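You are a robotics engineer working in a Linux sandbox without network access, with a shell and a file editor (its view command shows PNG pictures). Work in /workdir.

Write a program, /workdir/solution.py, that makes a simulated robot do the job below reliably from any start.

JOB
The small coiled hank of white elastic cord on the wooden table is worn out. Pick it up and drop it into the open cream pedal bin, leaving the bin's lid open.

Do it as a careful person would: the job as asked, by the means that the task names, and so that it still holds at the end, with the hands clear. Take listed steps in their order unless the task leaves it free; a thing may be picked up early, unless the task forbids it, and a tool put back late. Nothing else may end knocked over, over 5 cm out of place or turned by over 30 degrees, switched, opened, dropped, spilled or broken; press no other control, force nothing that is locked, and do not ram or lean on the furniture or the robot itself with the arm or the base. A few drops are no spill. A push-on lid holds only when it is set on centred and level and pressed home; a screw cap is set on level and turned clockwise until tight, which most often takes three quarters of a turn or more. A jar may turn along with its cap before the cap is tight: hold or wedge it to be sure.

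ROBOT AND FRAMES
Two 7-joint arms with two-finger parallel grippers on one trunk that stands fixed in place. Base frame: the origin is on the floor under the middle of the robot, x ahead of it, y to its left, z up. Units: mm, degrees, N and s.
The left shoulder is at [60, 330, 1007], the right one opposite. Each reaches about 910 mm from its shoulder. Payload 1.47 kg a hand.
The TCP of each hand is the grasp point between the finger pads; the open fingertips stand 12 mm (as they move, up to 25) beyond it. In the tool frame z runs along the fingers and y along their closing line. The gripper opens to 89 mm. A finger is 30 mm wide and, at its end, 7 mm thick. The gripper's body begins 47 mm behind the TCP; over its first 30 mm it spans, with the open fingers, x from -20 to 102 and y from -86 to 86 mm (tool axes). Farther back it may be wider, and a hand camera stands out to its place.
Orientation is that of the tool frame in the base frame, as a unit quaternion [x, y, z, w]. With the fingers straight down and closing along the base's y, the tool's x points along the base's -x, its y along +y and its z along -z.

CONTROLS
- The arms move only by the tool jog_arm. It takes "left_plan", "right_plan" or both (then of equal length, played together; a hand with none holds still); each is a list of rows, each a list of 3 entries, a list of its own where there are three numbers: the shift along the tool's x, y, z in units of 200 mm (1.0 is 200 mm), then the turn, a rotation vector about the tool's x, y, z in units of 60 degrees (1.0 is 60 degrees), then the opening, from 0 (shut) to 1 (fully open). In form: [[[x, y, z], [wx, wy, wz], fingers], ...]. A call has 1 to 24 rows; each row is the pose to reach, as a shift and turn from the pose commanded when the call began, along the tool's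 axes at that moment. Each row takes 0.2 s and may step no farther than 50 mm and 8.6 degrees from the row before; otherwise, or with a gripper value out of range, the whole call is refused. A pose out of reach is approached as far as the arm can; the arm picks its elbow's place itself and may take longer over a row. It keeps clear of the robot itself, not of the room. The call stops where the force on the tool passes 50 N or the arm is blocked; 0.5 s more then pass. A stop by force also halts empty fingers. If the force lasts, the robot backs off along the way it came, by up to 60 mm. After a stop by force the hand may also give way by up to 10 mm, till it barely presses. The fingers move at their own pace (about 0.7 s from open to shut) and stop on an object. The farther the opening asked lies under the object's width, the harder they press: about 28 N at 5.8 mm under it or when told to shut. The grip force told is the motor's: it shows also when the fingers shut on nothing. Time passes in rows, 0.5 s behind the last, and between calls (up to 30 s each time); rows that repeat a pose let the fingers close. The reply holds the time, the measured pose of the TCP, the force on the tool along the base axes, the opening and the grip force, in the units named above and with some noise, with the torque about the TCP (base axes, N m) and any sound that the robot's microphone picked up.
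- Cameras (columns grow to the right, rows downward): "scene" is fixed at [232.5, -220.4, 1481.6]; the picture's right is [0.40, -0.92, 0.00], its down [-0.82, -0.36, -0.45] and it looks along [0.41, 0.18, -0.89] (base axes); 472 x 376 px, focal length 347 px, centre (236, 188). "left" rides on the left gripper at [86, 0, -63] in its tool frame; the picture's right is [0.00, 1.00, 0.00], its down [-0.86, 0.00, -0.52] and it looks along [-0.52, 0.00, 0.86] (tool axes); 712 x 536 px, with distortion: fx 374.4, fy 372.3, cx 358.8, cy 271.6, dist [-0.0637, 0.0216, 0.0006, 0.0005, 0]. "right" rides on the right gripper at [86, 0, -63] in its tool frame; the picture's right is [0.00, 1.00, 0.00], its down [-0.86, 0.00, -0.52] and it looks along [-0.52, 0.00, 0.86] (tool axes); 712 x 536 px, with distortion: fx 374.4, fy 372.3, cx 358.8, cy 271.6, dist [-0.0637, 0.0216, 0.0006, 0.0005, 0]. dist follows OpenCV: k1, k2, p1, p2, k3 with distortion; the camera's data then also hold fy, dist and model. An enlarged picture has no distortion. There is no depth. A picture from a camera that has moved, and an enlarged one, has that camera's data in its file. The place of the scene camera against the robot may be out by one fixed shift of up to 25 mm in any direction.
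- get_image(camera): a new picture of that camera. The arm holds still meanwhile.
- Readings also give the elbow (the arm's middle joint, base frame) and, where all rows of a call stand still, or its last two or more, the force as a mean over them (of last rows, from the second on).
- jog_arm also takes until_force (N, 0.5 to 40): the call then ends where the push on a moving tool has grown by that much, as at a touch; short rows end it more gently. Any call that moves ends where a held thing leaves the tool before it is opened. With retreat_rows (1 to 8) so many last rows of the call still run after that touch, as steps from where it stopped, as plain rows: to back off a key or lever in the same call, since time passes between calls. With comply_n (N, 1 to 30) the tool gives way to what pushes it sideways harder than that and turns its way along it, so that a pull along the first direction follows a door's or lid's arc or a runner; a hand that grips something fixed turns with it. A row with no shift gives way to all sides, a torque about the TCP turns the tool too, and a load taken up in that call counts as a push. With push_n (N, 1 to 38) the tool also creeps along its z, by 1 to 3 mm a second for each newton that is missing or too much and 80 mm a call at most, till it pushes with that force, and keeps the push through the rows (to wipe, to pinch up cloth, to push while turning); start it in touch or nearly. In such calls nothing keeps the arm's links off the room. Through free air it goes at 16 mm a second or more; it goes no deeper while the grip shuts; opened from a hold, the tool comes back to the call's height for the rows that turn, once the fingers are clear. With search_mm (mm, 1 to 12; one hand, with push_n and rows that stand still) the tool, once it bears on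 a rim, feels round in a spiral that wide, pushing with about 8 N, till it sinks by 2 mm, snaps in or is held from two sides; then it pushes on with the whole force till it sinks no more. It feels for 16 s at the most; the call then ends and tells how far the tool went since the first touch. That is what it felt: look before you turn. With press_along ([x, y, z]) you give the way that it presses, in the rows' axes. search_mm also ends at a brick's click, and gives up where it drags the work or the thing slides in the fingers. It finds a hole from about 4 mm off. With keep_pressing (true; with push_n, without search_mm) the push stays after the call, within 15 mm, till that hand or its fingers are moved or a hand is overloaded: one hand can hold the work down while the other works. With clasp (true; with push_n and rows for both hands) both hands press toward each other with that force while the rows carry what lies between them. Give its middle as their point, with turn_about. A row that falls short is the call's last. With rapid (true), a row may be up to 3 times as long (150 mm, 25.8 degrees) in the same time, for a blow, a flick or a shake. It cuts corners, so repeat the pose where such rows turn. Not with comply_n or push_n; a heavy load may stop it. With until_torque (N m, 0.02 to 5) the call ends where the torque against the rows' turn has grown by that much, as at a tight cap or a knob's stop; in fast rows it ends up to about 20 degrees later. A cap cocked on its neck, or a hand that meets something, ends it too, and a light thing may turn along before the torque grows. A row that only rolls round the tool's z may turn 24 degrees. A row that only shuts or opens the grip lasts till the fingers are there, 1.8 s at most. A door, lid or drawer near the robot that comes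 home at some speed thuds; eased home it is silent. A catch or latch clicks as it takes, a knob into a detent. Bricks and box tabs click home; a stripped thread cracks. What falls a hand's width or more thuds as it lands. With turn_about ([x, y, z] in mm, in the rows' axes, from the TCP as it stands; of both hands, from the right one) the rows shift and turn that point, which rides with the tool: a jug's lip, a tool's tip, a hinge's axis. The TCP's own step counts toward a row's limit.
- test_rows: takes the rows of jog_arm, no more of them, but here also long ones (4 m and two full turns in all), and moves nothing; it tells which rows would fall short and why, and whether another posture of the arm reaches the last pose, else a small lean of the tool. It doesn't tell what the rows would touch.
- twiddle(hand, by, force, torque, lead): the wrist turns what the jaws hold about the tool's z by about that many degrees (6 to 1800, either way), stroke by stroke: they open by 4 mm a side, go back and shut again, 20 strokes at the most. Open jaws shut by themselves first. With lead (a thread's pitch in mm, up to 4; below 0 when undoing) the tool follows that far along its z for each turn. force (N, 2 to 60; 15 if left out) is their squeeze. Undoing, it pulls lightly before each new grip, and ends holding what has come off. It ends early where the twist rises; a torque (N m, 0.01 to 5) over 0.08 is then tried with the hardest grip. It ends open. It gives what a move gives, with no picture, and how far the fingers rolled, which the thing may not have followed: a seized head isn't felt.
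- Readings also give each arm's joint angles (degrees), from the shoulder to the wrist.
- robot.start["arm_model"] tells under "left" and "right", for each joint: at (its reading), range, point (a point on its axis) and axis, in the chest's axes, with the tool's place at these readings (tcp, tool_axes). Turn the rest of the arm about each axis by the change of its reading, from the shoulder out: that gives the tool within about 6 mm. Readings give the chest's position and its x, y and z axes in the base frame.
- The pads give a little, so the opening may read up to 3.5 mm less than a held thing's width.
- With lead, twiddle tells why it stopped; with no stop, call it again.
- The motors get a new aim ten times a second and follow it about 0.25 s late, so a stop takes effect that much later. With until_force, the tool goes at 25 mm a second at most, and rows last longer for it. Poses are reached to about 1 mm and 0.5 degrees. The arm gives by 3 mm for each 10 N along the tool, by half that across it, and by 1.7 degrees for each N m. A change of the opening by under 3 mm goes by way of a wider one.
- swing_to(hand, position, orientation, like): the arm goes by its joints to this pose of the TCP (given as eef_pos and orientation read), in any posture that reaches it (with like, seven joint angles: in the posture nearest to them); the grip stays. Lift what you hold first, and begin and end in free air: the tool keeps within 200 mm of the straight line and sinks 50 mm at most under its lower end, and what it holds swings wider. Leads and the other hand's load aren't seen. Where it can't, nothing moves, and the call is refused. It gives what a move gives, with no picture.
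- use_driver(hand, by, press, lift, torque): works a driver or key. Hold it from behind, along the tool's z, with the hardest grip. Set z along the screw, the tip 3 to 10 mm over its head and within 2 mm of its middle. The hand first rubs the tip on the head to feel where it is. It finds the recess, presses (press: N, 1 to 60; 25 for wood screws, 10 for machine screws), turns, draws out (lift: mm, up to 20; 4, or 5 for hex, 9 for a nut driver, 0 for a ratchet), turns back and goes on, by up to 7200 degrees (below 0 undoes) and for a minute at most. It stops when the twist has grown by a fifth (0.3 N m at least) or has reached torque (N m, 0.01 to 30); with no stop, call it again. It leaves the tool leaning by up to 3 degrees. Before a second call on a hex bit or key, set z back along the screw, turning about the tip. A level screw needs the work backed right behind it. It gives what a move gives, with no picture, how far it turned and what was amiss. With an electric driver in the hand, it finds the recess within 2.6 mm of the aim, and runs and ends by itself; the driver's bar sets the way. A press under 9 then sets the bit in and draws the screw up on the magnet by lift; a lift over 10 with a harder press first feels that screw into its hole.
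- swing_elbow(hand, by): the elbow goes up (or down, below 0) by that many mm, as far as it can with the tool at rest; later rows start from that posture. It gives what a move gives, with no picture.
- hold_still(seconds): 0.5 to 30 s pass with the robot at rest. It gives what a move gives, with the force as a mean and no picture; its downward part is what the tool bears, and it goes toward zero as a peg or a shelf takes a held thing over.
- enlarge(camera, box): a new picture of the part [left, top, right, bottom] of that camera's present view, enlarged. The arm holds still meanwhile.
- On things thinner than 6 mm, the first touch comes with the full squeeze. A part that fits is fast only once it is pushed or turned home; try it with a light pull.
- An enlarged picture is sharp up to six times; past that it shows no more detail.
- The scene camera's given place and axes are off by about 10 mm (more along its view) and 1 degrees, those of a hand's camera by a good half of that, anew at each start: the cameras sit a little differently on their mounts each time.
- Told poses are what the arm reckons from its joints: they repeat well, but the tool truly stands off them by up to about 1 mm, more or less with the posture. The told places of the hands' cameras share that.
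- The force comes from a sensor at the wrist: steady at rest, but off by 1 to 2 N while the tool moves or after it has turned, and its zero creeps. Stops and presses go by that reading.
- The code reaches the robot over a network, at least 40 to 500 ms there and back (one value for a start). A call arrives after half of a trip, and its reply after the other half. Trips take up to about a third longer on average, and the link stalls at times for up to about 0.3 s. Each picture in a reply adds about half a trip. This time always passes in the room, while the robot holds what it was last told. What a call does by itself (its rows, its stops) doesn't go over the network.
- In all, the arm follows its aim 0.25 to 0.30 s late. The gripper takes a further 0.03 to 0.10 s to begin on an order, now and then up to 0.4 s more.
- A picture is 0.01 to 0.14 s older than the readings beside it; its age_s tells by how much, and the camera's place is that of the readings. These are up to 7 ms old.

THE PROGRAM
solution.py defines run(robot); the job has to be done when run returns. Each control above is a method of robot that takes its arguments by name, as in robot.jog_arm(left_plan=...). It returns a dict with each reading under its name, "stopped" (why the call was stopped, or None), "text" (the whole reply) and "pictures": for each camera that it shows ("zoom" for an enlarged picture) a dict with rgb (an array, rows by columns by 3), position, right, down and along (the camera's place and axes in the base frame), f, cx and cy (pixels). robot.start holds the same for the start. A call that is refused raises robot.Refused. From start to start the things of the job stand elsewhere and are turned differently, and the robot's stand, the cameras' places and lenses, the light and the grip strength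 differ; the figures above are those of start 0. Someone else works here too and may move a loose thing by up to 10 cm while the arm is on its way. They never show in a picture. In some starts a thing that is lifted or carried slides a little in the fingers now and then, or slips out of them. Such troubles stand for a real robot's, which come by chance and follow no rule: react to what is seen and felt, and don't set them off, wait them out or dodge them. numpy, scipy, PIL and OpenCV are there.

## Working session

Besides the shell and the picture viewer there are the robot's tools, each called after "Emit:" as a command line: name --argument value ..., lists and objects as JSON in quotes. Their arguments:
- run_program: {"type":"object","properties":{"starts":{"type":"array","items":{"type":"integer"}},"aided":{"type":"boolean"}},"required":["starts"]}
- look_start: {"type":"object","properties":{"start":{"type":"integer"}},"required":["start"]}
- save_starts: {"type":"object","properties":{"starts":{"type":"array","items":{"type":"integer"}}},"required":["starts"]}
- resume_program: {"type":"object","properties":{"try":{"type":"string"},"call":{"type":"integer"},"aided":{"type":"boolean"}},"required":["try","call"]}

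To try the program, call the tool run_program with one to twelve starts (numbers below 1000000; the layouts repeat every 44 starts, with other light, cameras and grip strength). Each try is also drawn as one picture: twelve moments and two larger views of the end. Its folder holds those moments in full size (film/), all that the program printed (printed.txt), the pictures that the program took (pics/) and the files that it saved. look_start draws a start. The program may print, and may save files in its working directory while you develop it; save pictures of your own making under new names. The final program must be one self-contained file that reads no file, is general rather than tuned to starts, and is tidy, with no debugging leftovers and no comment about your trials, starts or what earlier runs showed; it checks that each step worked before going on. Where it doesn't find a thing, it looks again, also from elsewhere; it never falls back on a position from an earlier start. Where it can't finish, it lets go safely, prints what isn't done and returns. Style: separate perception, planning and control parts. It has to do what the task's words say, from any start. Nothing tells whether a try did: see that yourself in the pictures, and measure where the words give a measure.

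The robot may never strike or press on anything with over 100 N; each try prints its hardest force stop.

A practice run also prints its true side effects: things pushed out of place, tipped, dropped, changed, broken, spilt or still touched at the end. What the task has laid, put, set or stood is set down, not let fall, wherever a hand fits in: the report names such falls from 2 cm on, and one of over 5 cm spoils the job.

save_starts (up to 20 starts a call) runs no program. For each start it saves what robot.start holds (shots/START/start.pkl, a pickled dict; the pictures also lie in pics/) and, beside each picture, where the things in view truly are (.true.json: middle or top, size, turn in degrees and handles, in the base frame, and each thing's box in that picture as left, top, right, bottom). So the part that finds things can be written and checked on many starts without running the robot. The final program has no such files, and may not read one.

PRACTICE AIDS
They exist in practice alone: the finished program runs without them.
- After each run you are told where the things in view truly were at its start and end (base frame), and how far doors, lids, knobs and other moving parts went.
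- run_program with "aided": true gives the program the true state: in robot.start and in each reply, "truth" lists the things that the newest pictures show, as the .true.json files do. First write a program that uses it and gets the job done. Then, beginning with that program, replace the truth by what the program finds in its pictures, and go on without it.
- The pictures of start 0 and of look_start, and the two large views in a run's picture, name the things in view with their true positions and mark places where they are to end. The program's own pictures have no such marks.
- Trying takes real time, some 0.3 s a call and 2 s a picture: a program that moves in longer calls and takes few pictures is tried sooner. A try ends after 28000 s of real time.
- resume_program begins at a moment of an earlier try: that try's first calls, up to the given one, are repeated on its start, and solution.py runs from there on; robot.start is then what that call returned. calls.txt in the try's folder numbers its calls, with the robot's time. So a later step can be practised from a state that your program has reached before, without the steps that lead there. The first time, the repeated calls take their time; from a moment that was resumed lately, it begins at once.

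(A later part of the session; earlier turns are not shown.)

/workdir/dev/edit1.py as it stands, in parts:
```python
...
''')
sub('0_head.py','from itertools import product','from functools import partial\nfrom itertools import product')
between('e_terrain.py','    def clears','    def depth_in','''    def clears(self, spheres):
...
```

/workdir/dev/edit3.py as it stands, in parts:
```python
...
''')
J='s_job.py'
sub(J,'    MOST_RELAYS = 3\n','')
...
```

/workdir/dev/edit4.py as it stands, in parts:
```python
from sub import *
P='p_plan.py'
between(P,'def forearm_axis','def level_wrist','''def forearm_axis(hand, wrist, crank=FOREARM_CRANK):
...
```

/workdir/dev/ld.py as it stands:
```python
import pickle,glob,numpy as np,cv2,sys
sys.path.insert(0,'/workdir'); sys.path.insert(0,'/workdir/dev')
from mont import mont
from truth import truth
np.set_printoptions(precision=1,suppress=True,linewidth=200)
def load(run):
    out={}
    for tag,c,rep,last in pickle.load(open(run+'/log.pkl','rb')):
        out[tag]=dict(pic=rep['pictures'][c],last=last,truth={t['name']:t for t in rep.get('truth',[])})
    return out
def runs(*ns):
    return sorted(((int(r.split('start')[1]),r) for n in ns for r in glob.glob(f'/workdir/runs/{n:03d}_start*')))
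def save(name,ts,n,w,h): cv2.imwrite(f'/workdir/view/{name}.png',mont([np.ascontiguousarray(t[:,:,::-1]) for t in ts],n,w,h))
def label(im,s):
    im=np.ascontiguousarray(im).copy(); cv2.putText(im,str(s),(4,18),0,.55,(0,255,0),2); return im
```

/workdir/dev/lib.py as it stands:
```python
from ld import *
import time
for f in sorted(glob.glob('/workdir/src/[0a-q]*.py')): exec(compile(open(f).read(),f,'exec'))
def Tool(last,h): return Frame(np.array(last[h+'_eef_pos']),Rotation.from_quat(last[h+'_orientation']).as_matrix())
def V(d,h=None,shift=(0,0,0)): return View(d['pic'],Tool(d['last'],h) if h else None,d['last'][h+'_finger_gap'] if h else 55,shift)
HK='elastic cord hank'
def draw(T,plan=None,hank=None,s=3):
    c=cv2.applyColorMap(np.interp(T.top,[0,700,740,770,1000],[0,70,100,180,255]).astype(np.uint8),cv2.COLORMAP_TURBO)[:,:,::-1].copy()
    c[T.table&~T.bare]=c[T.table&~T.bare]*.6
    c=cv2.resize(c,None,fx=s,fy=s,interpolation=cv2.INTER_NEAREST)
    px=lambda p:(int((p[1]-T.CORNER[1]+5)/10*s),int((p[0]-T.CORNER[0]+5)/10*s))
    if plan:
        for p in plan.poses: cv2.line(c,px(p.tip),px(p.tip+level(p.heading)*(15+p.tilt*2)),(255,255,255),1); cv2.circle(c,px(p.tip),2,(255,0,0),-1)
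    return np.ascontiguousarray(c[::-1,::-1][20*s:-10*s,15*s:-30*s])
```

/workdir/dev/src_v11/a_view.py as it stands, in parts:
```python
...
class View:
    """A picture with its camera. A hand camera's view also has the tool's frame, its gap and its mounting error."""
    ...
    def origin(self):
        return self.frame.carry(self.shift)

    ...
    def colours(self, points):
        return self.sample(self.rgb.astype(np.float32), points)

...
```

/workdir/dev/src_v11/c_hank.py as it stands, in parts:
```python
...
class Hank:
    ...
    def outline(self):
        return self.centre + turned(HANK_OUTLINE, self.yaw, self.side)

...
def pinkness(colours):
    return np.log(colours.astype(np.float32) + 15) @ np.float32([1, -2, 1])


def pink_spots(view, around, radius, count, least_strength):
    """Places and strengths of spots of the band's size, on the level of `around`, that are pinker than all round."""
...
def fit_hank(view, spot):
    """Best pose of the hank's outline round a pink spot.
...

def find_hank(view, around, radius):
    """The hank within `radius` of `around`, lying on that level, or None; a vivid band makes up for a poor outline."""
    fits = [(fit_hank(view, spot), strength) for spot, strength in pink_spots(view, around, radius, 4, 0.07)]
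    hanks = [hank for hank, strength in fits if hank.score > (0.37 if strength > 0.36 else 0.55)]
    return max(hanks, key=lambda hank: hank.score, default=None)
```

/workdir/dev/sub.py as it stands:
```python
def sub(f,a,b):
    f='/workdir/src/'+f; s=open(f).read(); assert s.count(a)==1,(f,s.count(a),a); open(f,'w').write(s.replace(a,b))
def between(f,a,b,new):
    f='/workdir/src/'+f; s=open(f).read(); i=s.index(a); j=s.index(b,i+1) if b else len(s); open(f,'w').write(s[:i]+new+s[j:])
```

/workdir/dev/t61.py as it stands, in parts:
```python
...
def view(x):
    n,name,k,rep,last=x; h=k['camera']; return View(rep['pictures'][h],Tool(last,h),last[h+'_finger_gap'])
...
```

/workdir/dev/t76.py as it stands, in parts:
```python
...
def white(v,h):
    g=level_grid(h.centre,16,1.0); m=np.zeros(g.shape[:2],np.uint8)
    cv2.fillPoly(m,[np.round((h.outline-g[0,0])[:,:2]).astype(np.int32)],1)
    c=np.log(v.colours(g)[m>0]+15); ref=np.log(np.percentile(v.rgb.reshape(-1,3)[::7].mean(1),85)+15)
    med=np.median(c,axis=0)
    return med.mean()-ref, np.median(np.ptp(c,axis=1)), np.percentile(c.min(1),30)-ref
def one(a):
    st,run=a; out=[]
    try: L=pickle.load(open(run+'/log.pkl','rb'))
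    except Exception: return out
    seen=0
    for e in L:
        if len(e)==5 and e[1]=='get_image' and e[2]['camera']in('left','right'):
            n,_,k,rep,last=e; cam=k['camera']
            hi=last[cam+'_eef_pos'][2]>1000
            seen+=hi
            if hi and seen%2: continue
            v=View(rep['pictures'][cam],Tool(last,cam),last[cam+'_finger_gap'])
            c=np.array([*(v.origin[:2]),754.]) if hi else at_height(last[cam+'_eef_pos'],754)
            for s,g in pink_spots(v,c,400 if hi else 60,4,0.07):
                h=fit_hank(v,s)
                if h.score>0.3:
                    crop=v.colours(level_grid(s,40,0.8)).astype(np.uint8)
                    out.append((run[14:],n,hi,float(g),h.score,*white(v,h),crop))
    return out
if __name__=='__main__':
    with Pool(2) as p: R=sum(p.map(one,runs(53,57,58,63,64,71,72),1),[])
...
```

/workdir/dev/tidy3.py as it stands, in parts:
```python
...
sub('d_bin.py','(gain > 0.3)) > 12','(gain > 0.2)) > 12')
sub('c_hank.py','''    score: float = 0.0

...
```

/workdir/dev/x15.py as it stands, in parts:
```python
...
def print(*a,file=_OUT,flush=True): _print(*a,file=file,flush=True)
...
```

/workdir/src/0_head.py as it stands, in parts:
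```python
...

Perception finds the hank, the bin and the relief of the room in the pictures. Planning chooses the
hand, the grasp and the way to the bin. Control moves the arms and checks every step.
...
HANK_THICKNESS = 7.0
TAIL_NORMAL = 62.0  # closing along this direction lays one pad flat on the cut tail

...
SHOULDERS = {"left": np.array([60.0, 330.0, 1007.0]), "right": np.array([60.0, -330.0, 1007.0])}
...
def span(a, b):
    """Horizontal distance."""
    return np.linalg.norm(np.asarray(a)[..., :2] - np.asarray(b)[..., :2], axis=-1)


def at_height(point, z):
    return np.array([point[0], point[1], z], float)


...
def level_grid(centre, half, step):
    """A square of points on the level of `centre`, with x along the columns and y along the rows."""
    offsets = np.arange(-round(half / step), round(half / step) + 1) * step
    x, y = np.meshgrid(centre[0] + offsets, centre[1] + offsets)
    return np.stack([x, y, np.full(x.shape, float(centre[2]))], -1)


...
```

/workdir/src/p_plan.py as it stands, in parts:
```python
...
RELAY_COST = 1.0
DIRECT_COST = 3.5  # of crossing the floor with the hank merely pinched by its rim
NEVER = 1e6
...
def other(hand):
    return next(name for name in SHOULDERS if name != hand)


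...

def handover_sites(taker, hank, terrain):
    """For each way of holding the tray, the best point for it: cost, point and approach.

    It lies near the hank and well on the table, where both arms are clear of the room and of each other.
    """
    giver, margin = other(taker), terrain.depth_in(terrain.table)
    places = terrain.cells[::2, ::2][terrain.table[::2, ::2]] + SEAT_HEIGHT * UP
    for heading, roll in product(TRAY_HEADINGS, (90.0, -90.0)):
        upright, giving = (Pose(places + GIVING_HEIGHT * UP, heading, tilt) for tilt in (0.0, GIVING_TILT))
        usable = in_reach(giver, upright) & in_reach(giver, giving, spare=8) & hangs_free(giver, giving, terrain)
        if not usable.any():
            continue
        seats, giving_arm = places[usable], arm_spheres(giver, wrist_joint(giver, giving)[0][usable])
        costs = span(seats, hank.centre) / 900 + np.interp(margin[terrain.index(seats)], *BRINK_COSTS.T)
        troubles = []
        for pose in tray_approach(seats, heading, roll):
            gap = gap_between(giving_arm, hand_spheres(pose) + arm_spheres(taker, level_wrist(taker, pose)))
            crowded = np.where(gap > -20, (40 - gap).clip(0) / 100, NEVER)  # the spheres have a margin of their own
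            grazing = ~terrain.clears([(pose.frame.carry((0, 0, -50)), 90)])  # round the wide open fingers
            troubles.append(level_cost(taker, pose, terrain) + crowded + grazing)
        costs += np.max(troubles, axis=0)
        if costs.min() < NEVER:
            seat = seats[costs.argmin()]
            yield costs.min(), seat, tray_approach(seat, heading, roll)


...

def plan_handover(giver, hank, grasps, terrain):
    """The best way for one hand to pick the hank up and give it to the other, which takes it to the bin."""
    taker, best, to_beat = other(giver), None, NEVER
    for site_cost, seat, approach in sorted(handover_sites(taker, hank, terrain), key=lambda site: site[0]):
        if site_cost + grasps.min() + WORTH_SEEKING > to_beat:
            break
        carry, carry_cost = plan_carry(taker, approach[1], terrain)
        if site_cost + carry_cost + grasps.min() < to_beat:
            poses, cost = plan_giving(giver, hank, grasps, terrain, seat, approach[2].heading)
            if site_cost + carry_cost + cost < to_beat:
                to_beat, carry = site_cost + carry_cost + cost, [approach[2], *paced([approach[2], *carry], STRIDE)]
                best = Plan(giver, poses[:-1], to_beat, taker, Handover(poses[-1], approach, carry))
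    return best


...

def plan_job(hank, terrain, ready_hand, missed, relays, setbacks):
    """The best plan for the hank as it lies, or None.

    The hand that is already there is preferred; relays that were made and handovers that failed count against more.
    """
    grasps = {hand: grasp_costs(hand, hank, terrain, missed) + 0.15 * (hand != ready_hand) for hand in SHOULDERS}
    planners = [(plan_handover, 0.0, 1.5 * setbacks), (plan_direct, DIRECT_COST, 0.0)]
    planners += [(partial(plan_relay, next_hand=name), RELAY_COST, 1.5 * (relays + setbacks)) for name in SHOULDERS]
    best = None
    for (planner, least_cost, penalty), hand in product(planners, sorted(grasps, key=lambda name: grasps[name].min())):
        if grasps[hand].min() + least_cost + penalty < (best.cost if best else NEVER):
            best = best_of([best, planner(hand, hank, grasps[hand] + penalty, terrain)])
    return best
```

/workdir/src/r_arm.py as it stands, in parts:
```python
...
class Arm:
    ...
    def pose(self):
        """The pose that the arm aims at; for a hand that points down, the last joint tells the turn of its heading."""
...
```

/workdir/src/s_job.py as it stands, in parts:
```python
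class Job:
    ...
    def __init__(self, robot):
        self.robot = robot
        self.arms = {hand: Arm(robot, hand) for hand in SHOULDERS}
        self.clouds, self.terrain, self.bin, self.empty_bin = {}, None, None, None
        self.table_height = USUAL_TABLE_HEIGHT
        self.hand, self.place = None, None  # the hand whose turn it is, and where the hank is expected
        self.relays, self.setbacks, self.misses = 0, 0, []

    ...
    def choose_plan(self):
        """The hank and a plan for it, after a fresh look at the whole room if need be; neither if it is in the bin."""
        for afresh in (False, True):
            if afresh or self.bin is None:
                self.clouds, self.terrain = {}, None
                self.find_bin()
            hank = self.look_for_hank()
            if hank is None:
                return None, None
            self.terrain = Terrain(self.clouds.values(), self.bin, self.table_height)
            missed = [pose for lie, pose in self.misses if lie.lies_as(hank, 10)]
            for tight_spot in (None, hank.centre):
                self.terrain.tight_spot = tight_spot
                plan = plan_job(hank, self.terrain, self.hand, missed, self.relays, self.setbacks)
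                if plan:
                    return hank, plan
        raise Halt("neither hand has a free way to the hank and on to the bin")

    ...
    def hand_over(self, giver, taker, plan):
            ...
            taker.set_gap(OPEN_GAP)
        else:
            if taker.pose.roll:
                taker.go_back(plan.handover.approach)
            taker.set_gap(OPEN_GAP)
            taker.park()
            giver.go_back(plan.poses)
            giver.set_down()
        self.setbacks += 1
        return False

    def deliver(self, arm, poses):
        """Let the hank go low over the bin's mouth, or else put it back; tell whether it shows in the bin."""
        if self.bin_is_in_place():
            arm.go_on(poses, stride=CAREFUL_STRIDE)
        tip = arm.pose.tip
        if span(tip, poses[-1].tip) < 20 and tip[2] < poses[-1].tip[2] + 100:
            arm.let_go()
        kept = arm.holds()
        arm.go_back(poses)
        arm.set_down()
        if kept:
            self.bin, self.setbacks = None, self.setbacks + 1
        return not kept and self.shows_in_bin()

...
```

View /workdir/view/t77.png

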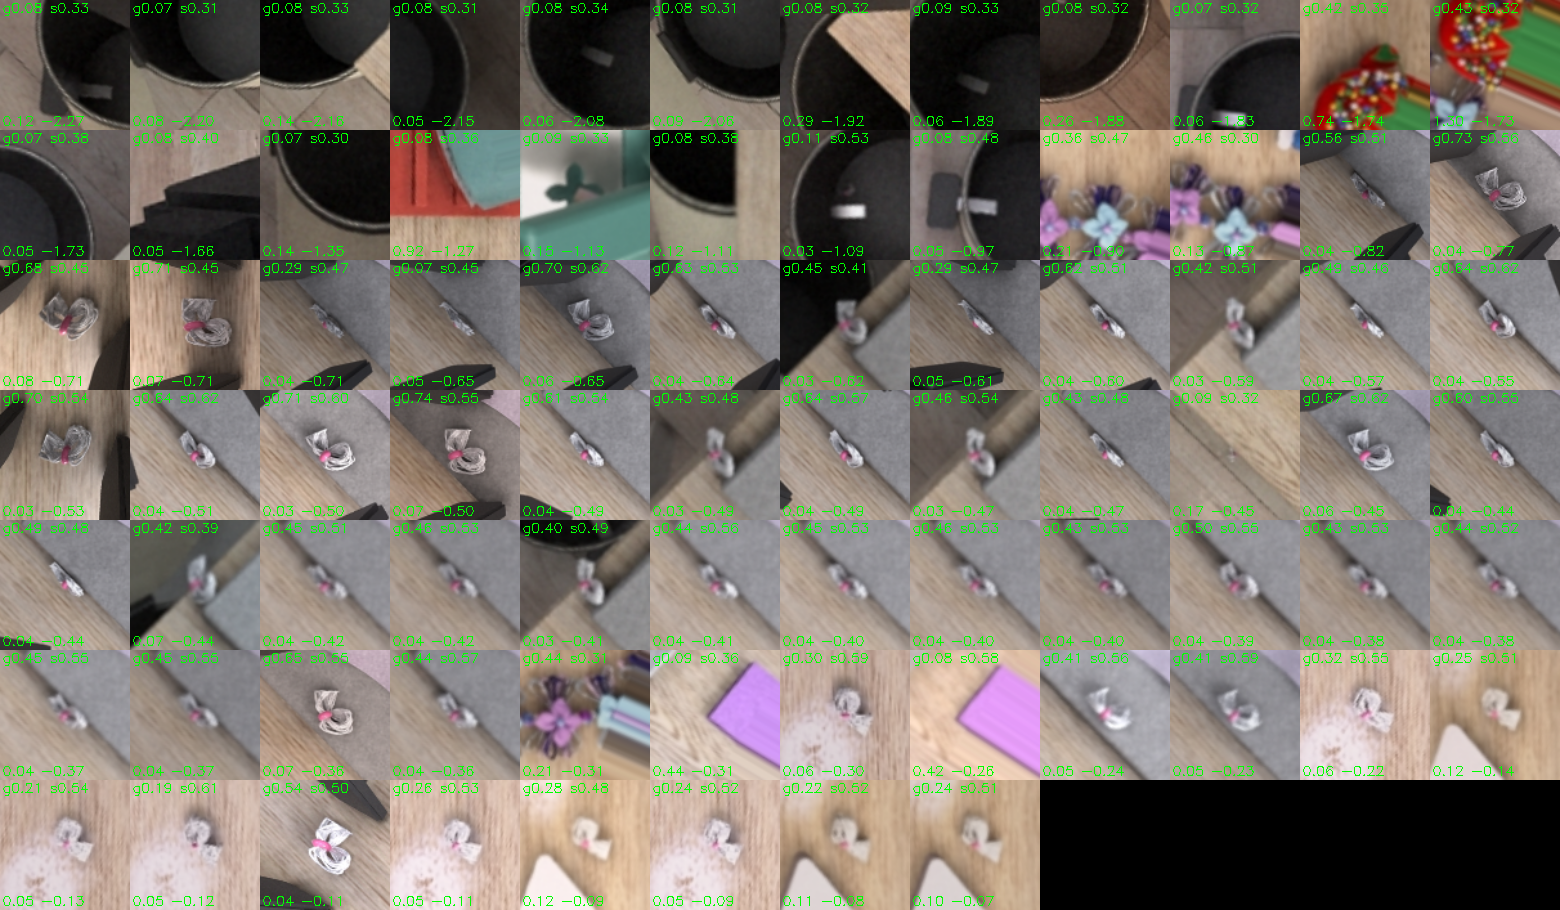

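```bash
cd /workdir/dev && cat > t77.py <<'E'
from lib import *
R=pickle.load(open('t76.pkl','rb'))
W=sorted((r for r in R if r[4]>=0.62 and (r[6]>0.125 or r[3]<0.25 or r[7]<-0.85)),key=lambda r:r[6])
ts=[]
for r in W[:60]:
    im=cv2.resize(r[8],(130,130)); 
    for i,t in enumerate((f'g{r[3]:.2f} s{r[4]:.2f}',f'{r[6]:.2f} {r[7]:.2f}')): cv2.putText(im,t,(2,12+113*i),0,.45,(0,255,0),1)
    ts.append(im)
save('t77',ts,12,130,130)
print([r[0] for r in W])
E
python t77.py
```

```text
['064_start189', '072_start187', '058_start141', '058_start116', '053_start105', '072_start191', '072_start191', '053_start3', '057_start111', '063_start147', '064_start195', '057_start113', '057_start113', '053_start89', '063_start155', '057_start113', '058_start140', '053_start15', '053_start15', '063_start155', '063_start155', '057_start115', '057_start115', '063_start155', '057_start115', '063_start155', '057_start115', '057_start115', '057_start115', '058_start143', '058_start143', '058_start143', '058_start143', '072_start176', '072_start176', '053_start89', '058_start138']
```

View /workdir/view/t77.png

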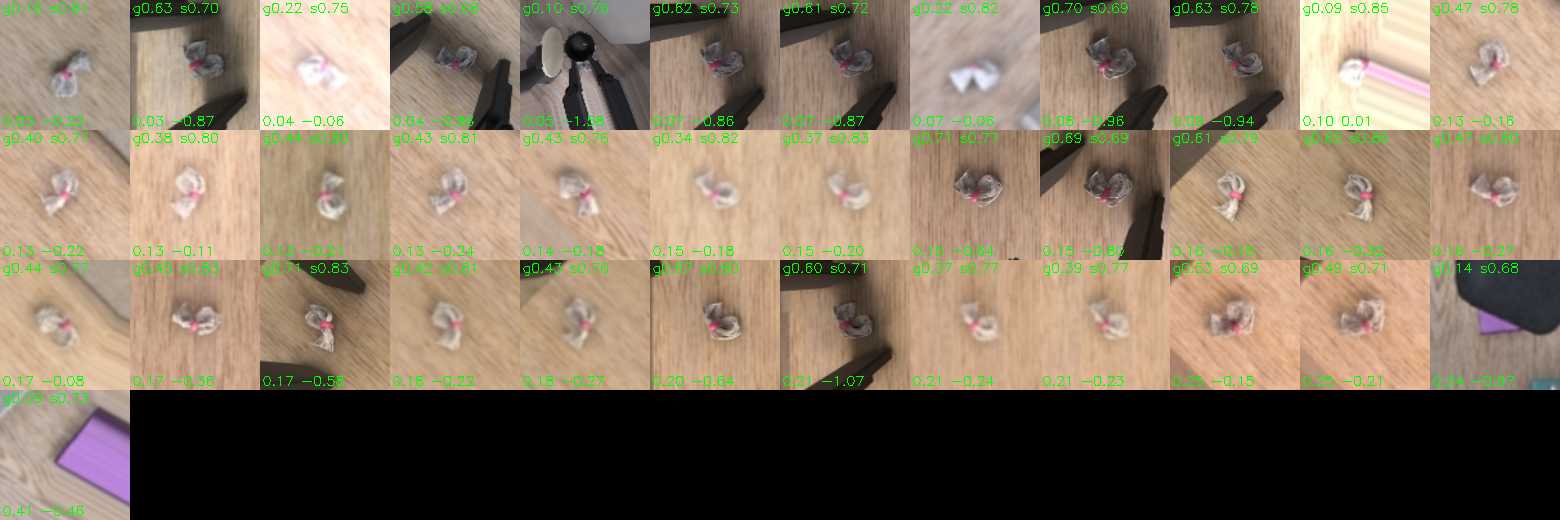

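```bash
cd /workdir/dev && sed -i 's/return med.mean()-ref, np.median(np.ptp(c,axis=1)), np.percentile(c.min(1),30)-ref/pk=pinkness(v.colours(g)[m>0]); return np.median(pk)-np.median(pinkness(v.rgb)), np.median(np.abs(pk-np.median(pinkness(v.rgb)))), np.median(pk)/' t76.py && python t76.py && cat > t77.py <<'E'
from lib import *
R=pickle.load(open('t76.pkl','rb')); np.set_printoptions(precision=2)
G=np.array([r[3:8] for r in R if r[4]>=0.62]); print(np.percentile(G,[0,1,5,50,95,99,100],axis=0))
W=sorted((r for r in R if r[4]>0.35 and (r[3]>0.15 or r[4]>0.5)),key=lambda r:-r[6])
ts=[]
for r in W[:36]:
    im=cv2.resize(r[8],(130,130)); 
    for i,t in enumerate((f'g{r[3]:.2f} s{r[4]:.2f}',f'{r[6]:.2f} {r[7]:.2f}')): cv2.putText(im,t,(2,12+113*i),0,.45,(0,255,0),1)
    ts.append(im)
save('t77',ts,12,130,130)
E
python t77.py
```

```text
671
[[ 0.09  0.62 -0.08  0.01 -0.01]
 [ 0.22  0.63 -0.01  0.01 -0.01]
 [ 0.31  0.69  0.    0.01  0.  ]
 [ 0.46  0.79  0.02  0.02  0.04]
 [ 0.71  0.84  0.04  0.04  0.08]
 [ 0.74  0.87  0.05  0.06  0.09]
 [ 0.76  0.89  0.66  0.66  0.69]]
```

View /workdir/view/t77.png

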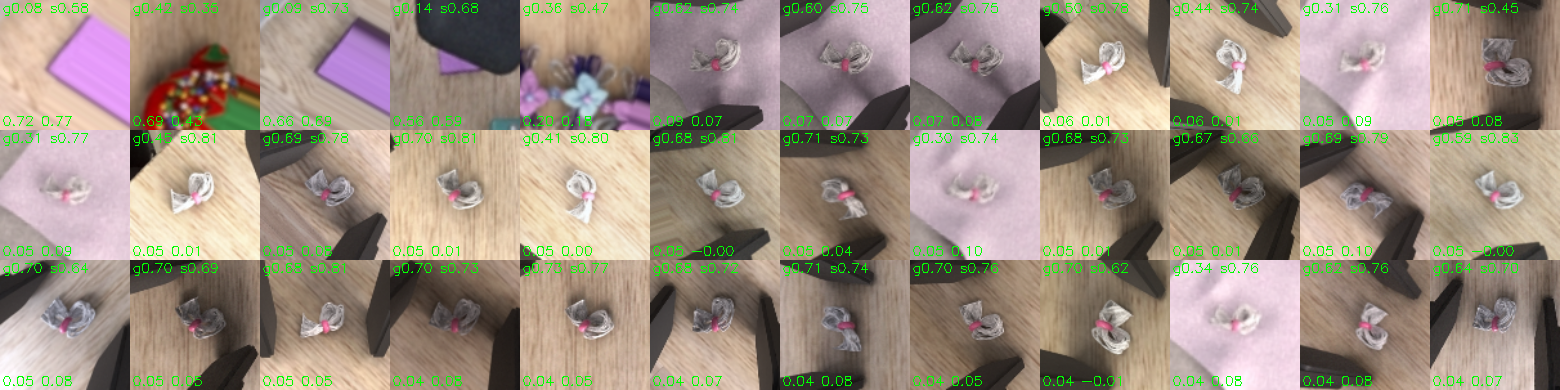

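```bash
cd /workdir && cp -r src dev/src_v12 && cd dev && cat sub.py && cat > edit5.py <<'E'
from sub import *
between('c_hank.py','def find_hank(',None,'''def tint(view, hank):
    """How far the colour within the outline is from that of white cord."""
    inner = hank.centre + np.array([0.5, 0.65, 0.8])[:, None, None] * (hank.outline - hank.centre)
    return float(np.median(np.abs(pinkness(view.colours(inner)))))


def find_hank(view, around, radius):
    """The hank within `radius` of `around`, lying on that level, or None; a vivid band makes up for a poor outline."""
    hanks = []
    for spot, strength in pink_spots(view, around, radius, 4, 0.07):
        hank = fit_hank(view, spot)
        if hank.score - max(tint(view, hank) - 0.1, 0) > np.interp(strength, *LEAST_SCORES.T):
            hanks.append(hank)
    return max(hanks, key=lambda hank: hank.score, default=None)


''')
sub('0_head.py','TAIL_NORMAL = 62.0','''LEAST_SCORES = np.array([(0.1, 0.58), (0.2, 0.45), (0.36, 0.37)])  # of the outline's fit, by the band's strength
TAIL_NORMAL = 62.0''')
E
python edit5.py && tail -25 ../src/c_hank.py && cat > t78.py <<'E'
from lib import *
from multiprocessing import Pool
cv2.setNumThreads(1)
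def one(a):
    st,run=a; out=[]
    try: L=pickle.load(open(run+'/log.pkl','rb'))
    except Exception: return out
    seen=0; scene=None
    for e in L:
        if len(e)!=5: continue
        n,name,k,rep,last=e; cam=k['camera']
        if name=='get_image' and cam!='scene':
            hi=last[cam+'_eef_pos'][2]>1000
            seen+=hi
            if hi and seen%2: continue
            v=View(rep['pictures'][cam],Tool(last,cam),last[cam+'_finger_gap'])
            c,r=(np.array([*(v.origin[:2]),754.]),400) if hi else (at_height(last[cam+'_eef_pos'],754),60)
        elif name=='enlarge' and cam=='scene':
            v=View(rep['pictures']['zoom']); d=((v.size/2-v.centre)/v.focal); ray=np.array([*d,1])@v.axes
            c,r=v.origin+ray*(752-v.origin[2])/ray[2],60
        else: continue
        for s,g in pink_spots(v,c,r,4,0.07):
            h=fit_hank(v,s); t=tint(v,h)
            old=h.score>(0.37 if g>0.36 else 0.55); new=h.score-max(t-.1,0)>np.interp(g,*LEAST_SCORES.T)
            if old or new: out.append((run[14:],n,cam,float(g),h.score,t,old,new,v.colours(level_grid(s,40,0.8)).astype(np.uint8)))
    return out
if __name__=='__main__':
    with Pool(2) as p: R=sum(p.map(one,runs(53,57,58,63,64,71,72),1),[])
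    np.set_printoptions(precision=2)
    for cam in('scene','left'): print(cam,np.percentile([r[5] for r in R if r[2]==cam and r[7]],[0,50,90,99,100]))
    W=sorted((r for r in R if r[6]!=r[7]),key=lambda r:r[7]); ts=[]
    for r in W[:48]:
        im=cv2.resize(r[8],(130,130))
        for i,t in enumerate((f'g{r[3]:.2f} s{r[4]:.2f}',f't{r[5]:.2f} {"NEW" if r[7] else "old"} {r[2][0]}')): cv2.putText(im,t,(2,12+113*i),0,.45,(0,255,0),1)
        ts.append(im)
    save('t77',ts,12,130,130); print(len(R),len(W))
E
python t78.py
```

```text
def sub(f,a,b):
    f='/workdir/src/'+f; s=open(f).read(); assert s.count(a)==1,(f,s.count(a),a); open(f,'w').write(s.replace(a,b))
def between(f,a,b,new):
    f='/workdir/src/'+f; s=open(f).read(); i=s.index(a); j=s.index(b,i+1) if b else len(s); open(f,'w').write(s[:i]+new+s[j:])
        scores = (means[:4] ** 2).sum(0) / np.maximum(means[4] * (1 - means[4]), 0.06)
        row, column = np.unravel_index(scores.argmax(), scores.shape)
        band = spot + step * np.array([column - slack, row - slack, 0])
        return Hank(band - turned(HANK_BAND, yaw, side), yaw, side, float(scores.max()))

    best = max((fit(yaw, side) for yaw in range(0, 360, 12) for side in (1, -1)), key=lambda hank: hank.score)
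    return max((fit(best.yaw + turn, best.side) for turn in range(-8, 9, 2)), key=lambda hank: hank.score)


def tint(view, hank):
    """How far the colour within the outline is from that of white cord."""
    inner = hank.centre + np.array([0.5, 0.65, 0.8])[:, None, None] * (hank.outline - hank.centre)
    return float(np.median(np.abs(pinkness(view.colours(inner)))))


def find_hank(view, around, radius):
    """The hank within `radius` of `around`, lying on that level, or None; a vivid band makes up for a poor outline."""
    hanks = []
    for spot, strength in pink_spots(view, around, radius, 4, 0.07):
        hank = fit_hank(view, spot)
        if hank.score - max(tint(view, hank) - 0.1, 0) > np.interp(strength, *LEAST_SCORES.T):
            hanks.append(hank)
    return max(hanks, key=lambda hank: hank.score, default=None)


scene [0.   0.03 0.06 0.08 0.11]
left [0.01 0.05 0.08 0.1  0.11]
712 13
```

View /workdir/view/t77.png

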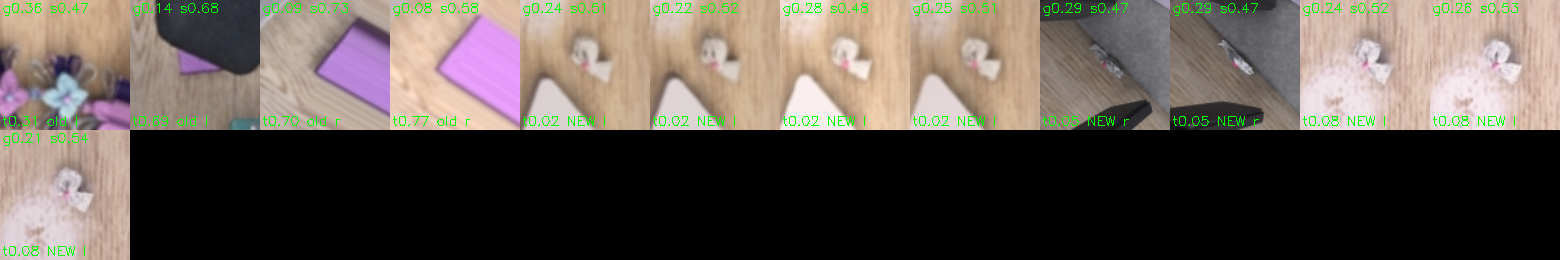

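```bash
cd /workdir/dev && cat > edit6.py <<'E'
from sub import *
sub('p_plan.py','def handover_sites(taker, hank, terrain):','def handover_sites(taker, hank, terrain, failed):')
sub('p_plan.py','''    It lies near the hank and well on the table, where both arms are clear of the room and of each other.
''','''    It lies near the hank and well on the table, where both arms are clear of the room and of each other, and is
    unlike the tray poses that have failed.
''')
sub('p_plan.py','''        troubles = []
''','''        costs += sum(2.0 * (span(seats, tray.tip) < 120) for tray in failed if abs(tray.heading - heading) < 20)
        troubles = []
''')
sub('p_plan.py','np.where(gap > -20, (40 - gap).clip(0) / 100, NEVER)','np.where(gap > 0, (40 - gap).clip(0) / 100, NEVER)')
sub('p_plan.py','  # the spheres have a margin of their own','')
sub('p_plan.py','def plan_handover(giver, hank, grasps, terrain):','def plan_handover(giver, hank, grasps, terrain, failed=()):')
sub('p_plan.py','''    taker, best, to_beat = other(giver), None, NEVER
    for site_cost, seat, approach in sorted(handover_sites(taker, hank, terrain), key=lambda site: site[0]):
''','''    taker, best, to_beat = other(giver), None, NEVER
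    for site_cost, seat, approach in sorted(handover_sites(taker, hank, terrain, failed), key=lambda site: site[0]):
''')
sub('p_plan.py','def plan_job(hank, terrain, ready_hand, missed, relays, setbacks):','def plan_job(hank, terrain, ready_hand, missed, failed, relays):')
sub('p_plan.py','''The hand that is already there is preferred; relays that were made and handovers that failed count against more.''',
 '''The hand that is already there is preferred. Missed grasps, failed trays and relays count against their like.''')
sub('p_plan.py','''    planners = [(plan_handover, 0.0, 1.5 * setbacks), (plan_direct, DIRECT_COST, 0.0)]
    planners += [(partial(plan_relay, next_hand=name), RELAY_COST, 1.5 * (relays + setbacks)) for name in SHOULDERS]
''','''    planners = [(partial(plan_handover, failed=failed), 0.0, 0.5 * len(failed)), (plan_direct, DIRECT_COST, 0.0)]
    planners += [(partial(plan_relay, next_hand=name), RELAY_COST, 1.5 * (relays + len(failed))) for name in SHOULDERS]
''')
sub('s_job.py','self.relays, self.setbacks, self.misses = 0, 0, []','self.misses, self.failed_trays, self.relays = [], [], 0')
sub('s_job.py','missed, self.relays, self.setbacks)','missed, self.failed_trays, self.relays)')
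sub('s_job.py','''        self.setbacks += 1
''','''        self.failed_trays.append(tray)
''')
sub('s_job.py','''            self.bin, self.setbacks = None, self.setbacks + 1
''','''            self.bin = None
            self.failed_trays += [pose for pose in poses[:1] if pose.roll]
''')
E
python edit6.py && sed -i 's/\[\],0,0)/[],[],0)/' t68.py && python t68.py | awk '{print}' | cut -c1-150 | grep -E "^(11|13|15|23|10| 4|22)"; cd .. && ./build.sh dbg
```

```text
 4 hank [766.  84.] l>r c1.18 pick -6/10 n14 seat [704.  67.] b66 roll-90 top 864 end z489 h66 a84 n20 5.6s off 0 roomy 0.0
10 hank [741.  78.] l>r c2.40 pick 54/15 n16 seat [703.  28.] b72 roll90 top 866 end z491 h72 a72 n20 14.0s off 0 roomy 0.0
11 hank [600. 325.] l>r c0.85 pick -18/0 n8 seat [620. 201.] b24 roll90 top 863 end z488 h-48 a-81 n25 3.8s off 0 roomy 0.0
13 hank [757.  62.] l>r c3.12 pick 48/25 n12 seat [569.   2.] b12 roll90 top 861 end z511 h-30 a-50 n20 20.1s off 0 roomy 0.0
15 hank [452. 269.] l>r c0.74 pick -24/0 n7 seat [461. 161.] b12 roll90 top 864 end z514 h-24 a-36 n25 11.5s off 45 roomy 0.0
22 hank [831. 257.] l>r c3.47 pick 54/35 n14 seat [722.  91.] b78 roll90 top 866 end z591 h66 a92 n20 9.5s off 0 roomy 0.0
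23 hank [534. 264.] l>r c0.72 pick -54/0 n22 seat [540. 260.] b72 roll-90 top 861 end z486 h36 a60 n26 5.9s off 0 roomy 0.0
1518 solution.py
```

Emit:
run_program --starts '[191,189,180,183,236,198,201,190,177,186,194,199]' --aided true

```text
start 191: the program ran to its end; ended at 171 s after 103 calls; force stops 0; side effects: none; picture: runs/073_start191/film.png
truly, at the start (base frame, mm): elastic cord hank middle [452.0, 266.0, 753.0], turned 1.0 degrees; pedal bin middle [531.0, -401.0, 172.0], turned 128.0 degrees; cotton square middle [675.0, 34.0, 763.0], its own corners [[571.0, 135.0, 764.0], [569.0, -58.0, 763.0], [766.0, -61.0, 763.0], [768.0, 133.0, 763.0]], 100% lying open; wool pressing mat middle [680.0, 38.0, 756.0], turned -90.0 degrees; die press lever middle [756.0, 330.0, 881.0], turned to -0.0 degrees (shut 0.0, open 36.0); stiff felt square middle [715.0, 225.0, 751.0], turned -96.0 degrees
truly, at the end (base frame, mm): elastic cord hank middle [578.0, -351.0, 27.0], turned 6.0 degrees; pedal bin middle [531.0, -401.0, 172.0], turned 128.0 degrees
truly, parts that move: die press lever turns from 0 (shut) to 36 (open) degrees: -0 at the start, -0 to -0 on the way, -0 at the end; pedal bin lid turns from 0 (shut) to 94 (open) degrees: 94 at the start, 94 to 94 on the way, 94 at the end; left craft cupboard door turns from 0 (shut) to 108 (open) degrees: 0 at the start, 0 to 0 on the way, 0 at the end
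Done: the hank lies in the bin.

start 189: the program ran to its end; ended at 262 s after 112 calls; force stops 0; side effects: none; picture: runs/073_start189/film.png
truly, at the start (base frame, mm): elastic cord hank middle [759.0, 61.0, 753.0], turned 98.0 degrees; pedal bin middle [729.0, -303.0, 172.0], turned 151.0 degrees
truly, at the end (base frame, mm): elastic cord hank middle [652.0, -312.0, 26.0], turned -134.0 degrees; pedal bin middle [729.0, -303.0, 172.0], turned 151.0 degrees
truly, parts that move: pedal bin lid turns from 0 (shut) to 94 (open) degrees: 93.6 at the start, 93.6 to 93.6 on the way, 93.6 at the end; left craft cupboard door turns from 0 (shut) to 108 (open) degrees: -0 at the start, -0 to -0 on the way, -0 at the end
Done: the hank lies in the bin.

start 180: the program ran to its end; ended at 260 s after 143 calls; force stops 0; side effects: elastic hank on the floor; picture: runs/073_start180/film.png
truly, at the start (base frame, mm): elastic cord hank middle [760.0, 83.0, 753.0], turned -160.0 degrees; pedal bin middle [508.0, -185.0, 172.0], turned -131.0 degrees
truly, at the end (base frame, mm): elastic cord hank middle [752.0, 103.0, 3.0], turned -112.0 degrees; pedal bin middle [508.0, -185.0, 172.0], turned -131.0 degrees
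Not done: putting the hank into the bin, because the hank was found neither on the table nor in the bin.

start 183: the program ran to its end; ended at 160 s after 99 calls; force stops 0; side effects: none; picture: runs/073_start183/film.png
truly, at the start (base frame, mm): elastic cord hank middle [790.0, 117.0, 753.0], turned 177.0 degrees; pedal bin middle [438.0, -137.0, 172.0], turned -73.0 degrees
truly, at the end (base frame, mm): elastic cord hank middle [475.0, -127.0, 27.0], turned 2.0 degrees; pedal bin middle [438.0, -137.0, 172.0], turned -73.0 degrees
truly, parts that move: pedal bin lid turns from 0 (shut) to 94 (open) degrees: 94 at the start, 94 to 94 on the way, 94 at the end
Done: the hank lies in the bin.

start 236: the program ran to its end; ended at 177 s after 105 calls; force stops 0; side effects: none; picture: runs/073_start236/film.png
truly, at the start (base frame, mm): elastic cord hank middle [909.0, 168.0, 753.0], turned -164.0 degrees; pedal bin middle [606.0, -255.0, 172.0], turned -69.0 degrees
truly, at the end (base frame, mm): elastic cord hank middle [686.0, -269.0, 26.0], turned 56.0 degrees; pedal bin middle [606.0, -255.0, 172.0], turned -69.0 degrees
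truly, parts that move: pedal bin lid turns from 0 (shut) to 94 (open) degrees: 94 at the start, 94 to 94 on the way, 94 at the end; left craft cupboard door turns from 0 (shut) to 108 (open) degrees: 0 at the start, 0 to 0 on the way, 0 at the end
Done: the hank lies in the bin.

start 198: the program ran to its end; ended at 172 s after 109 calls; force stops 0; side effects: none; picture: runs/073_start198/film.png
truly, at the start (base frame, mm): elastic cord hank middle [832.0, 256.0, 753.0], turned -76.0 degrees; pedal bin middle [518.0, -262.0, 172.0], turned 105.0 degrees
truly, at the end (base frame, mm): elastic cord hank middle [537.0, -158.0, 27.0], turned -43.0 degrees; pedal bin middle [518.0, -262.0, 172.0], turned 105.0 degrees
truly, parts that move: pedal bin lid turns from 0 (shut) to 94 (open) degrees: 94 at the start, 94 to 94 on the way, 94 at the end; left craft cupboard door turns from 0 (shut) to 108 (open) degrees: 0 at the start, 0 to 0 on the way, 0 at the end
Done: the hank lies in the bin.

start 201: the program ran to its end; ended at 198 s after 116 calls; force stops 0; side effects: none; picture: runs/073_start201/film.png
truly, at the start (base frame, mm): elastic cord hank middle [825.0, 91.0, 753.0], turned -92.0 degrees; pedal bin middle [445.0, 97.0, 172.0], turned 38.0 degrees; cotton square middle [926.0, -100.0, 763.0], its own corners [[924.0, 46.0, 764.0], [786.0, -90.0, 763.0], [923.0, -231.0, 763.0], [1061.0, -96.0, 763.0]], 100% lying open; wool pressing mat middle [932.0, -100.0, 756.0], turned -135.0 degrees
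truly, at the end (base frame, mm): elastic cord hank middle [373.0, 112.0, 26.0], turned 127.0 degrees; pedal bin middle [445.0, 97.0, 172.0], turned 38.0 degrees
truly, parts that move: pedal bin lid turns from 0 (shut) to 94 (open) degrees: 94 at the start, 94 to 94 on the way, 94 at the end
Done: the hank lies in the bin.

start 190: the program ran to its end; ended at 254 s after 169 calls; force stops 0; side effects: elastic hank on the floor; picture: runs/073_start190/film.png
truly, at the start (base frame, mm): elastic cord hank middle [728.0, 27.0, 753.0], turned 136.0 degrees; pedal bin middle [581.0, -199.0, 172.0], turned -85.0 degrees
truly, at the end (base frame, mm): elastic cord hank middle [359.0, -158.0, 3.0], turned 73.0 degrees; pedal bin middle [581.0, -199.0, 172.0], turned -85.0 degrees
truly, parts that move: pedal bin lid turns from 0 (shut) to 94 (open) degrees: 94 at the start, 94 to 94 on the way, 94 at the end
Not done: putting the hank into the bin, because the hank was found neither on the table nor in the bin.

start 177: the program ran to its end; ended at 166 s after 105 calls; force stops 0; side effects: none; picture: runs/073_start177/film.png
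truly, at the start (base frame, mm): elastic cord hank middle [675.0, 309.0, 753.0], turned -128.0 degrees; pedal bin middle [340.0, -431.0, 172.0], turned 28.0 degrees; tailor's chalk middle [711.0, 532.0, 753.0], turned -70.0 degrees; right bead box latch middle [673.0, 917.0, 756.0], turned to 70.0 degrees (shut 0.0, open 70.0); felt offcut middle [821.0, 664.0, 758.0], its own corners [[806.0, 696.0, 757.0], [804.0, 634.0, 757.0], [843.0, 632.0, 758.0], [839.0, 692.0, 758.0]], 100% lying open; felt offcut middle [829.0, 678.0, 754.0], its own corners [[790.0, 712.0, 753.0], [788.0, 613.0, 753.0], [862.0, 610.0, 755.0], [861.0, 752.0, 755.0]], 100% lying open; felt offcut middle [835.0, 657.0, 756.0], its own corners [[808.0, 691.0, 756.0], [812.0, 618.0, 755.0], [862.0, 621.0, 757.0], [850.0, 693.0, 757.0]], 100% lying open; felt offcut middle [841.0, 677.0, 753.0], its own corners [[771.0, 762.0, 751.0], [796.0, 586.0, 751.0], [913.0, 602.0, 754.0], [874.0, 773.0, 753.0]], 100% lying open
truly, at the end (base frame, mm): elastic cord hank middle [308.0, -449.0, 26.0], turned 87.0 degrees; pedal bin middle [340.0, -431.0, 172.0], turned 28.0 degrees
truly, parts that move: right bead box latch turns from 0 (shut) to 70 (open) degrees: 70 at the start, 70 to 70 on the way, 70 at the end; die press lever turns from 0 (shut) to 36 (open) degrees: -0 at the start, -0 to -0 on the way, -0 at the end; pedal bin lid turns from 0 (shut) to 94 (open) degrees: 94 at the start, 94 to 94 on the way, 94 at the end
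Done: the hank lies in the bin.

start 186: the program ran to its end; ended at 204 s after 111 calls; force stops 0; side effects: none; picture: runs/073_start186/film.png
truly, at the start (base frame, mm): elastic cord hank middle [745.0, 79.0, 753.0], turned 104.0 degrees; pedal bin middle [423.0, -79.0, 172.0], turned 70.0 degrees
truly, at the end (base frame, mm): elastic cord hank middle [447.0, -116.0, 26.0], turned -32.0 degrees; pedal bin middle [423.0, -79.0, 172.0], turned 70.0 degrees
truly, parts that move: pedal bin lid turns from 0 (shut) to 94 (open) degrees: 94 at the start, 94 to 94 on the way, 94 at the end
Done: the hank lies in the bin.

start 194: the program ran to its end; ended at 212 s after 123 calls; force stops 0; side effects: none; picture: runs/073_start194/film.png
truly, at the start (base frame, mm): elastic cord hank middle [791.0, 227.0, 753.0], turned 121.0 degrees; pedal bin middle [397.0, 86.0, 172.0], turned 10.0 degrees
truly, at the end (base frame, mm): elastic cord hank middle [399.0, 95.0, 26.0], turned 30.0 degrees; pedal bin middle [397.0, 86.0, 172.0], turned 10.0 degrees
truly, parts that move: pedal bin lid turns from 0 (shut) to 94 (open) degrees: 94 at the start, 94 to 94 on the way, 94 at the end
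Done: the hank lies in the bin.

start 199: the program ran to its end; ended at 170 s after 106 calls; force stops 0; side effects: none; picture: runs/073_start199/film.png
truly, at the start (base frame, mm): elastic cord hank middle [536.0, 265.0, 753.0], turned -23.0 degrees; pedal bin middle [630.0, -326.0, 172.0], turned -176.0 degrees; cotton square middle [725.0, -16.0, 763.0], its own corners [[621.0, 85.0, 764.0], [619.0, -108.0, 763.0], [816.0, -111.0, 763.0], [818.0, 83.0, 763.0]], 100% lying open; wool pressing mat middle [730.0, -12.0, 756.0], turned -90.0 degrees; die press lever middle [806.0, 280.0, 881.0], turned to -0.0 degrees (shut 0.0, open 36.0); stiff felt square middle [765.0, 175.0, 751.0], turned -96.0 degrees; tailor's chalk middle [661.0, 482.0, 753.0], turned -70.0 degrees; stiff felt square middle [833.0, 175.0, 751.0], turned -87.0 degrees; sponge middle [958.0, -370.0, 816.0]
truly, at the end (base frame, mm): elastic cord hank middle [547.0, -275.0, 27.0], turned -97.0 degrees; pedal bin middle [630.0, -326.0, 172.0], turned -176.0 degrees
truly, parts that move: die press lever turns from 0 (shut) to 36 (open) degrees: -0 at the start, -0 to -0 on the way, -0 at the end; pedal bin lid turns from 0 (shut) to 94 (open) degrees: 94 at the start, 94 to 94 on the way, 94 at the end; left craft cupboard door turns from 0 (shut) to 108 (open) degrees: 0 at the start, 0 to 0 on the way, 0 at the end
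Done: the hank lies in the bin.
```

```bash
cd /workdir; for s in 180 190; do echo == $s; grep -nE "plan_job|hand_over|deliver|pick_up|stopped|REFUSED" runs/073_start$s/trace.txt | cut -c1-330; done
```

```text
== 180
78:plan_job(Hank([762.4  81.  757.7] yaw -160 side 1 sc 0.82), left, [], [], 0) -> Plan(left>right cost 1.61 n 11 Pose([762.4  81.  799.2] 6 10)..Pose([702.7  85.6 848.3] 66 -30)) TRAY Pose([712.6 108.4 868.1] 66 90 r-90) END Pose([ 506.  -180.   493.1] 66 90 r-90)
79:pick_up(left, Hank([762.4  81.  757.7] yaw -160 side 1 sc 0.82), Pose([762.4  81.  799.2] 6 10)) ...
88:      #46 t92.1 jog_arm left n24 [767.8, 83.1, 775.3] ask 55.0 gap 54.7 gf 0.3 F [-0.2, 0.2, -0.1] el [ 330.  223. 1071.] q [22 68 -5 46  0 58 27] stopped in row 21 (left hand): the force on the tool changed by as muc 
119:pick_up -> True
120:hand_over(left, right, Plan(left>right cost 1.61 n 11 Pose([762.4  81.  799.2] 6 10)..Pose([702.7  85.6 848.3] 66 -30)) TRAY Pose([712.6 108.4 868.1] 66 90 r-90) END Pose([ 506.  -180.   493.1] 66 90 r-90)) ...
125:    #71 t135.4 swing_to right n0 [603.9, -215.7, 1082.2] ask 0.0 gap 88.8 gf 0.2 F [1.7, 0.7, -1.8] el [ 128. -344. 1296.] q [-23   3  15 114  71  69  88] stopped (left hand): the held thing left the tool; the commanded pose  ['heard: thud, thud']
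139:hand_over -> False
== 190
70:plan_job(Hank([726.4  27.  747.3] yaw 136 side 1 sc 0.76), left, [], [], 0) -> Plan(left>right cost 1.15 n 26 Pose([726.4  27.  788.8] -72 10)..Pose([723.2 107.8 836. ] 72 -30)) TRAY Pose([729.6 129.6 857.7] 72 90 r90) END Pose([ 582.  -196.   482.7] 66 90 r90)
71:pick_up(left, Hank([726.4  27.  747.3] yaw 136 side 1 sc 0.76), Pose([726.4  27.  788.8] -72 10)) ...
80:      #42 t64.9 jog_arm left n24 [726.9, 24.0, 773.1] ask 55.0 gap 54.9 gf 0.3 F [-0.2, 0.0, 0.7] el [ 329.  228. 1084.] q [ 20  65   6  51   3  58 -52] stopped in row 18 (left hand): the force on the tool changed by as muc 
107:    #63 t91.3 jog_arm left n1 [729.3, 20.7, 827.9] ask 22.9 gap 22.3 gf 0.0 F [0.2, 0.0, -0.1] el [ 323.  228. 1101.] q [ 20  62   6  48   2  64 -50] stopped in row 1 (left hand): the held thing left the tool; the comman 
112:pick_up -> False
130:plan_job(Hank([737.8  27.4 751.5] yaw 130 side 1 sc 0.78), left, [], [], 0) -> Plan(left>right cost 1.30 n 27 Pose([737.8  27.4 793. ] -78 15)..Pose([723.6 109.1 839.9] 72 -30)) TRAY Pose([729.6 129.6 862.4] 72 90 r90) END Pose([ 582.  -196.   487.4] 66 90 r90)
131:pick_up(left, Hank([737.8  27.4 751.5] yaw 130 side 1 sc 0.78), Pose([737.8  27.4 793. ] -78 15)) ...
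140:      #77 t122.6 jog_arm left n24 [739.8, 22.4, 773.7] ask 55.0 gap 55.2 gf 0.0 F [0.3, -0.1, 0.7] el [ 337.  242. 1070.] q [ 15  68  14  47   0  58 -59] stopped in row 19 (left hand): the force on the tool changed by as muc 
170:pick_up -> True
171:hand_over(left, right, Plan(left>right cost 1.30 n 27 Pose([737.8  27.4 793. ] -78 15)..Pose([723.6 109.1 839.9] 72 -30)) TRAY Pose([729.6 129.6 862.4] 72 90 r90) END Pose([ 582.  -196.   487.4] 66 90 r90)) ...
173:    #100 t157.5 jog_arm left n2 [727.1, 116.6, 852.0] ask 22.3 gap 21.7 gf 0.0 F [0.4, 2.0, 0.9] el [ 345.  284. 1079.] q [10 66 -2 36 28 84 74] stopped in row 2 (left hand): the held thing left the tool; the comman ['heard: thud']
185:hand_over -> False
```

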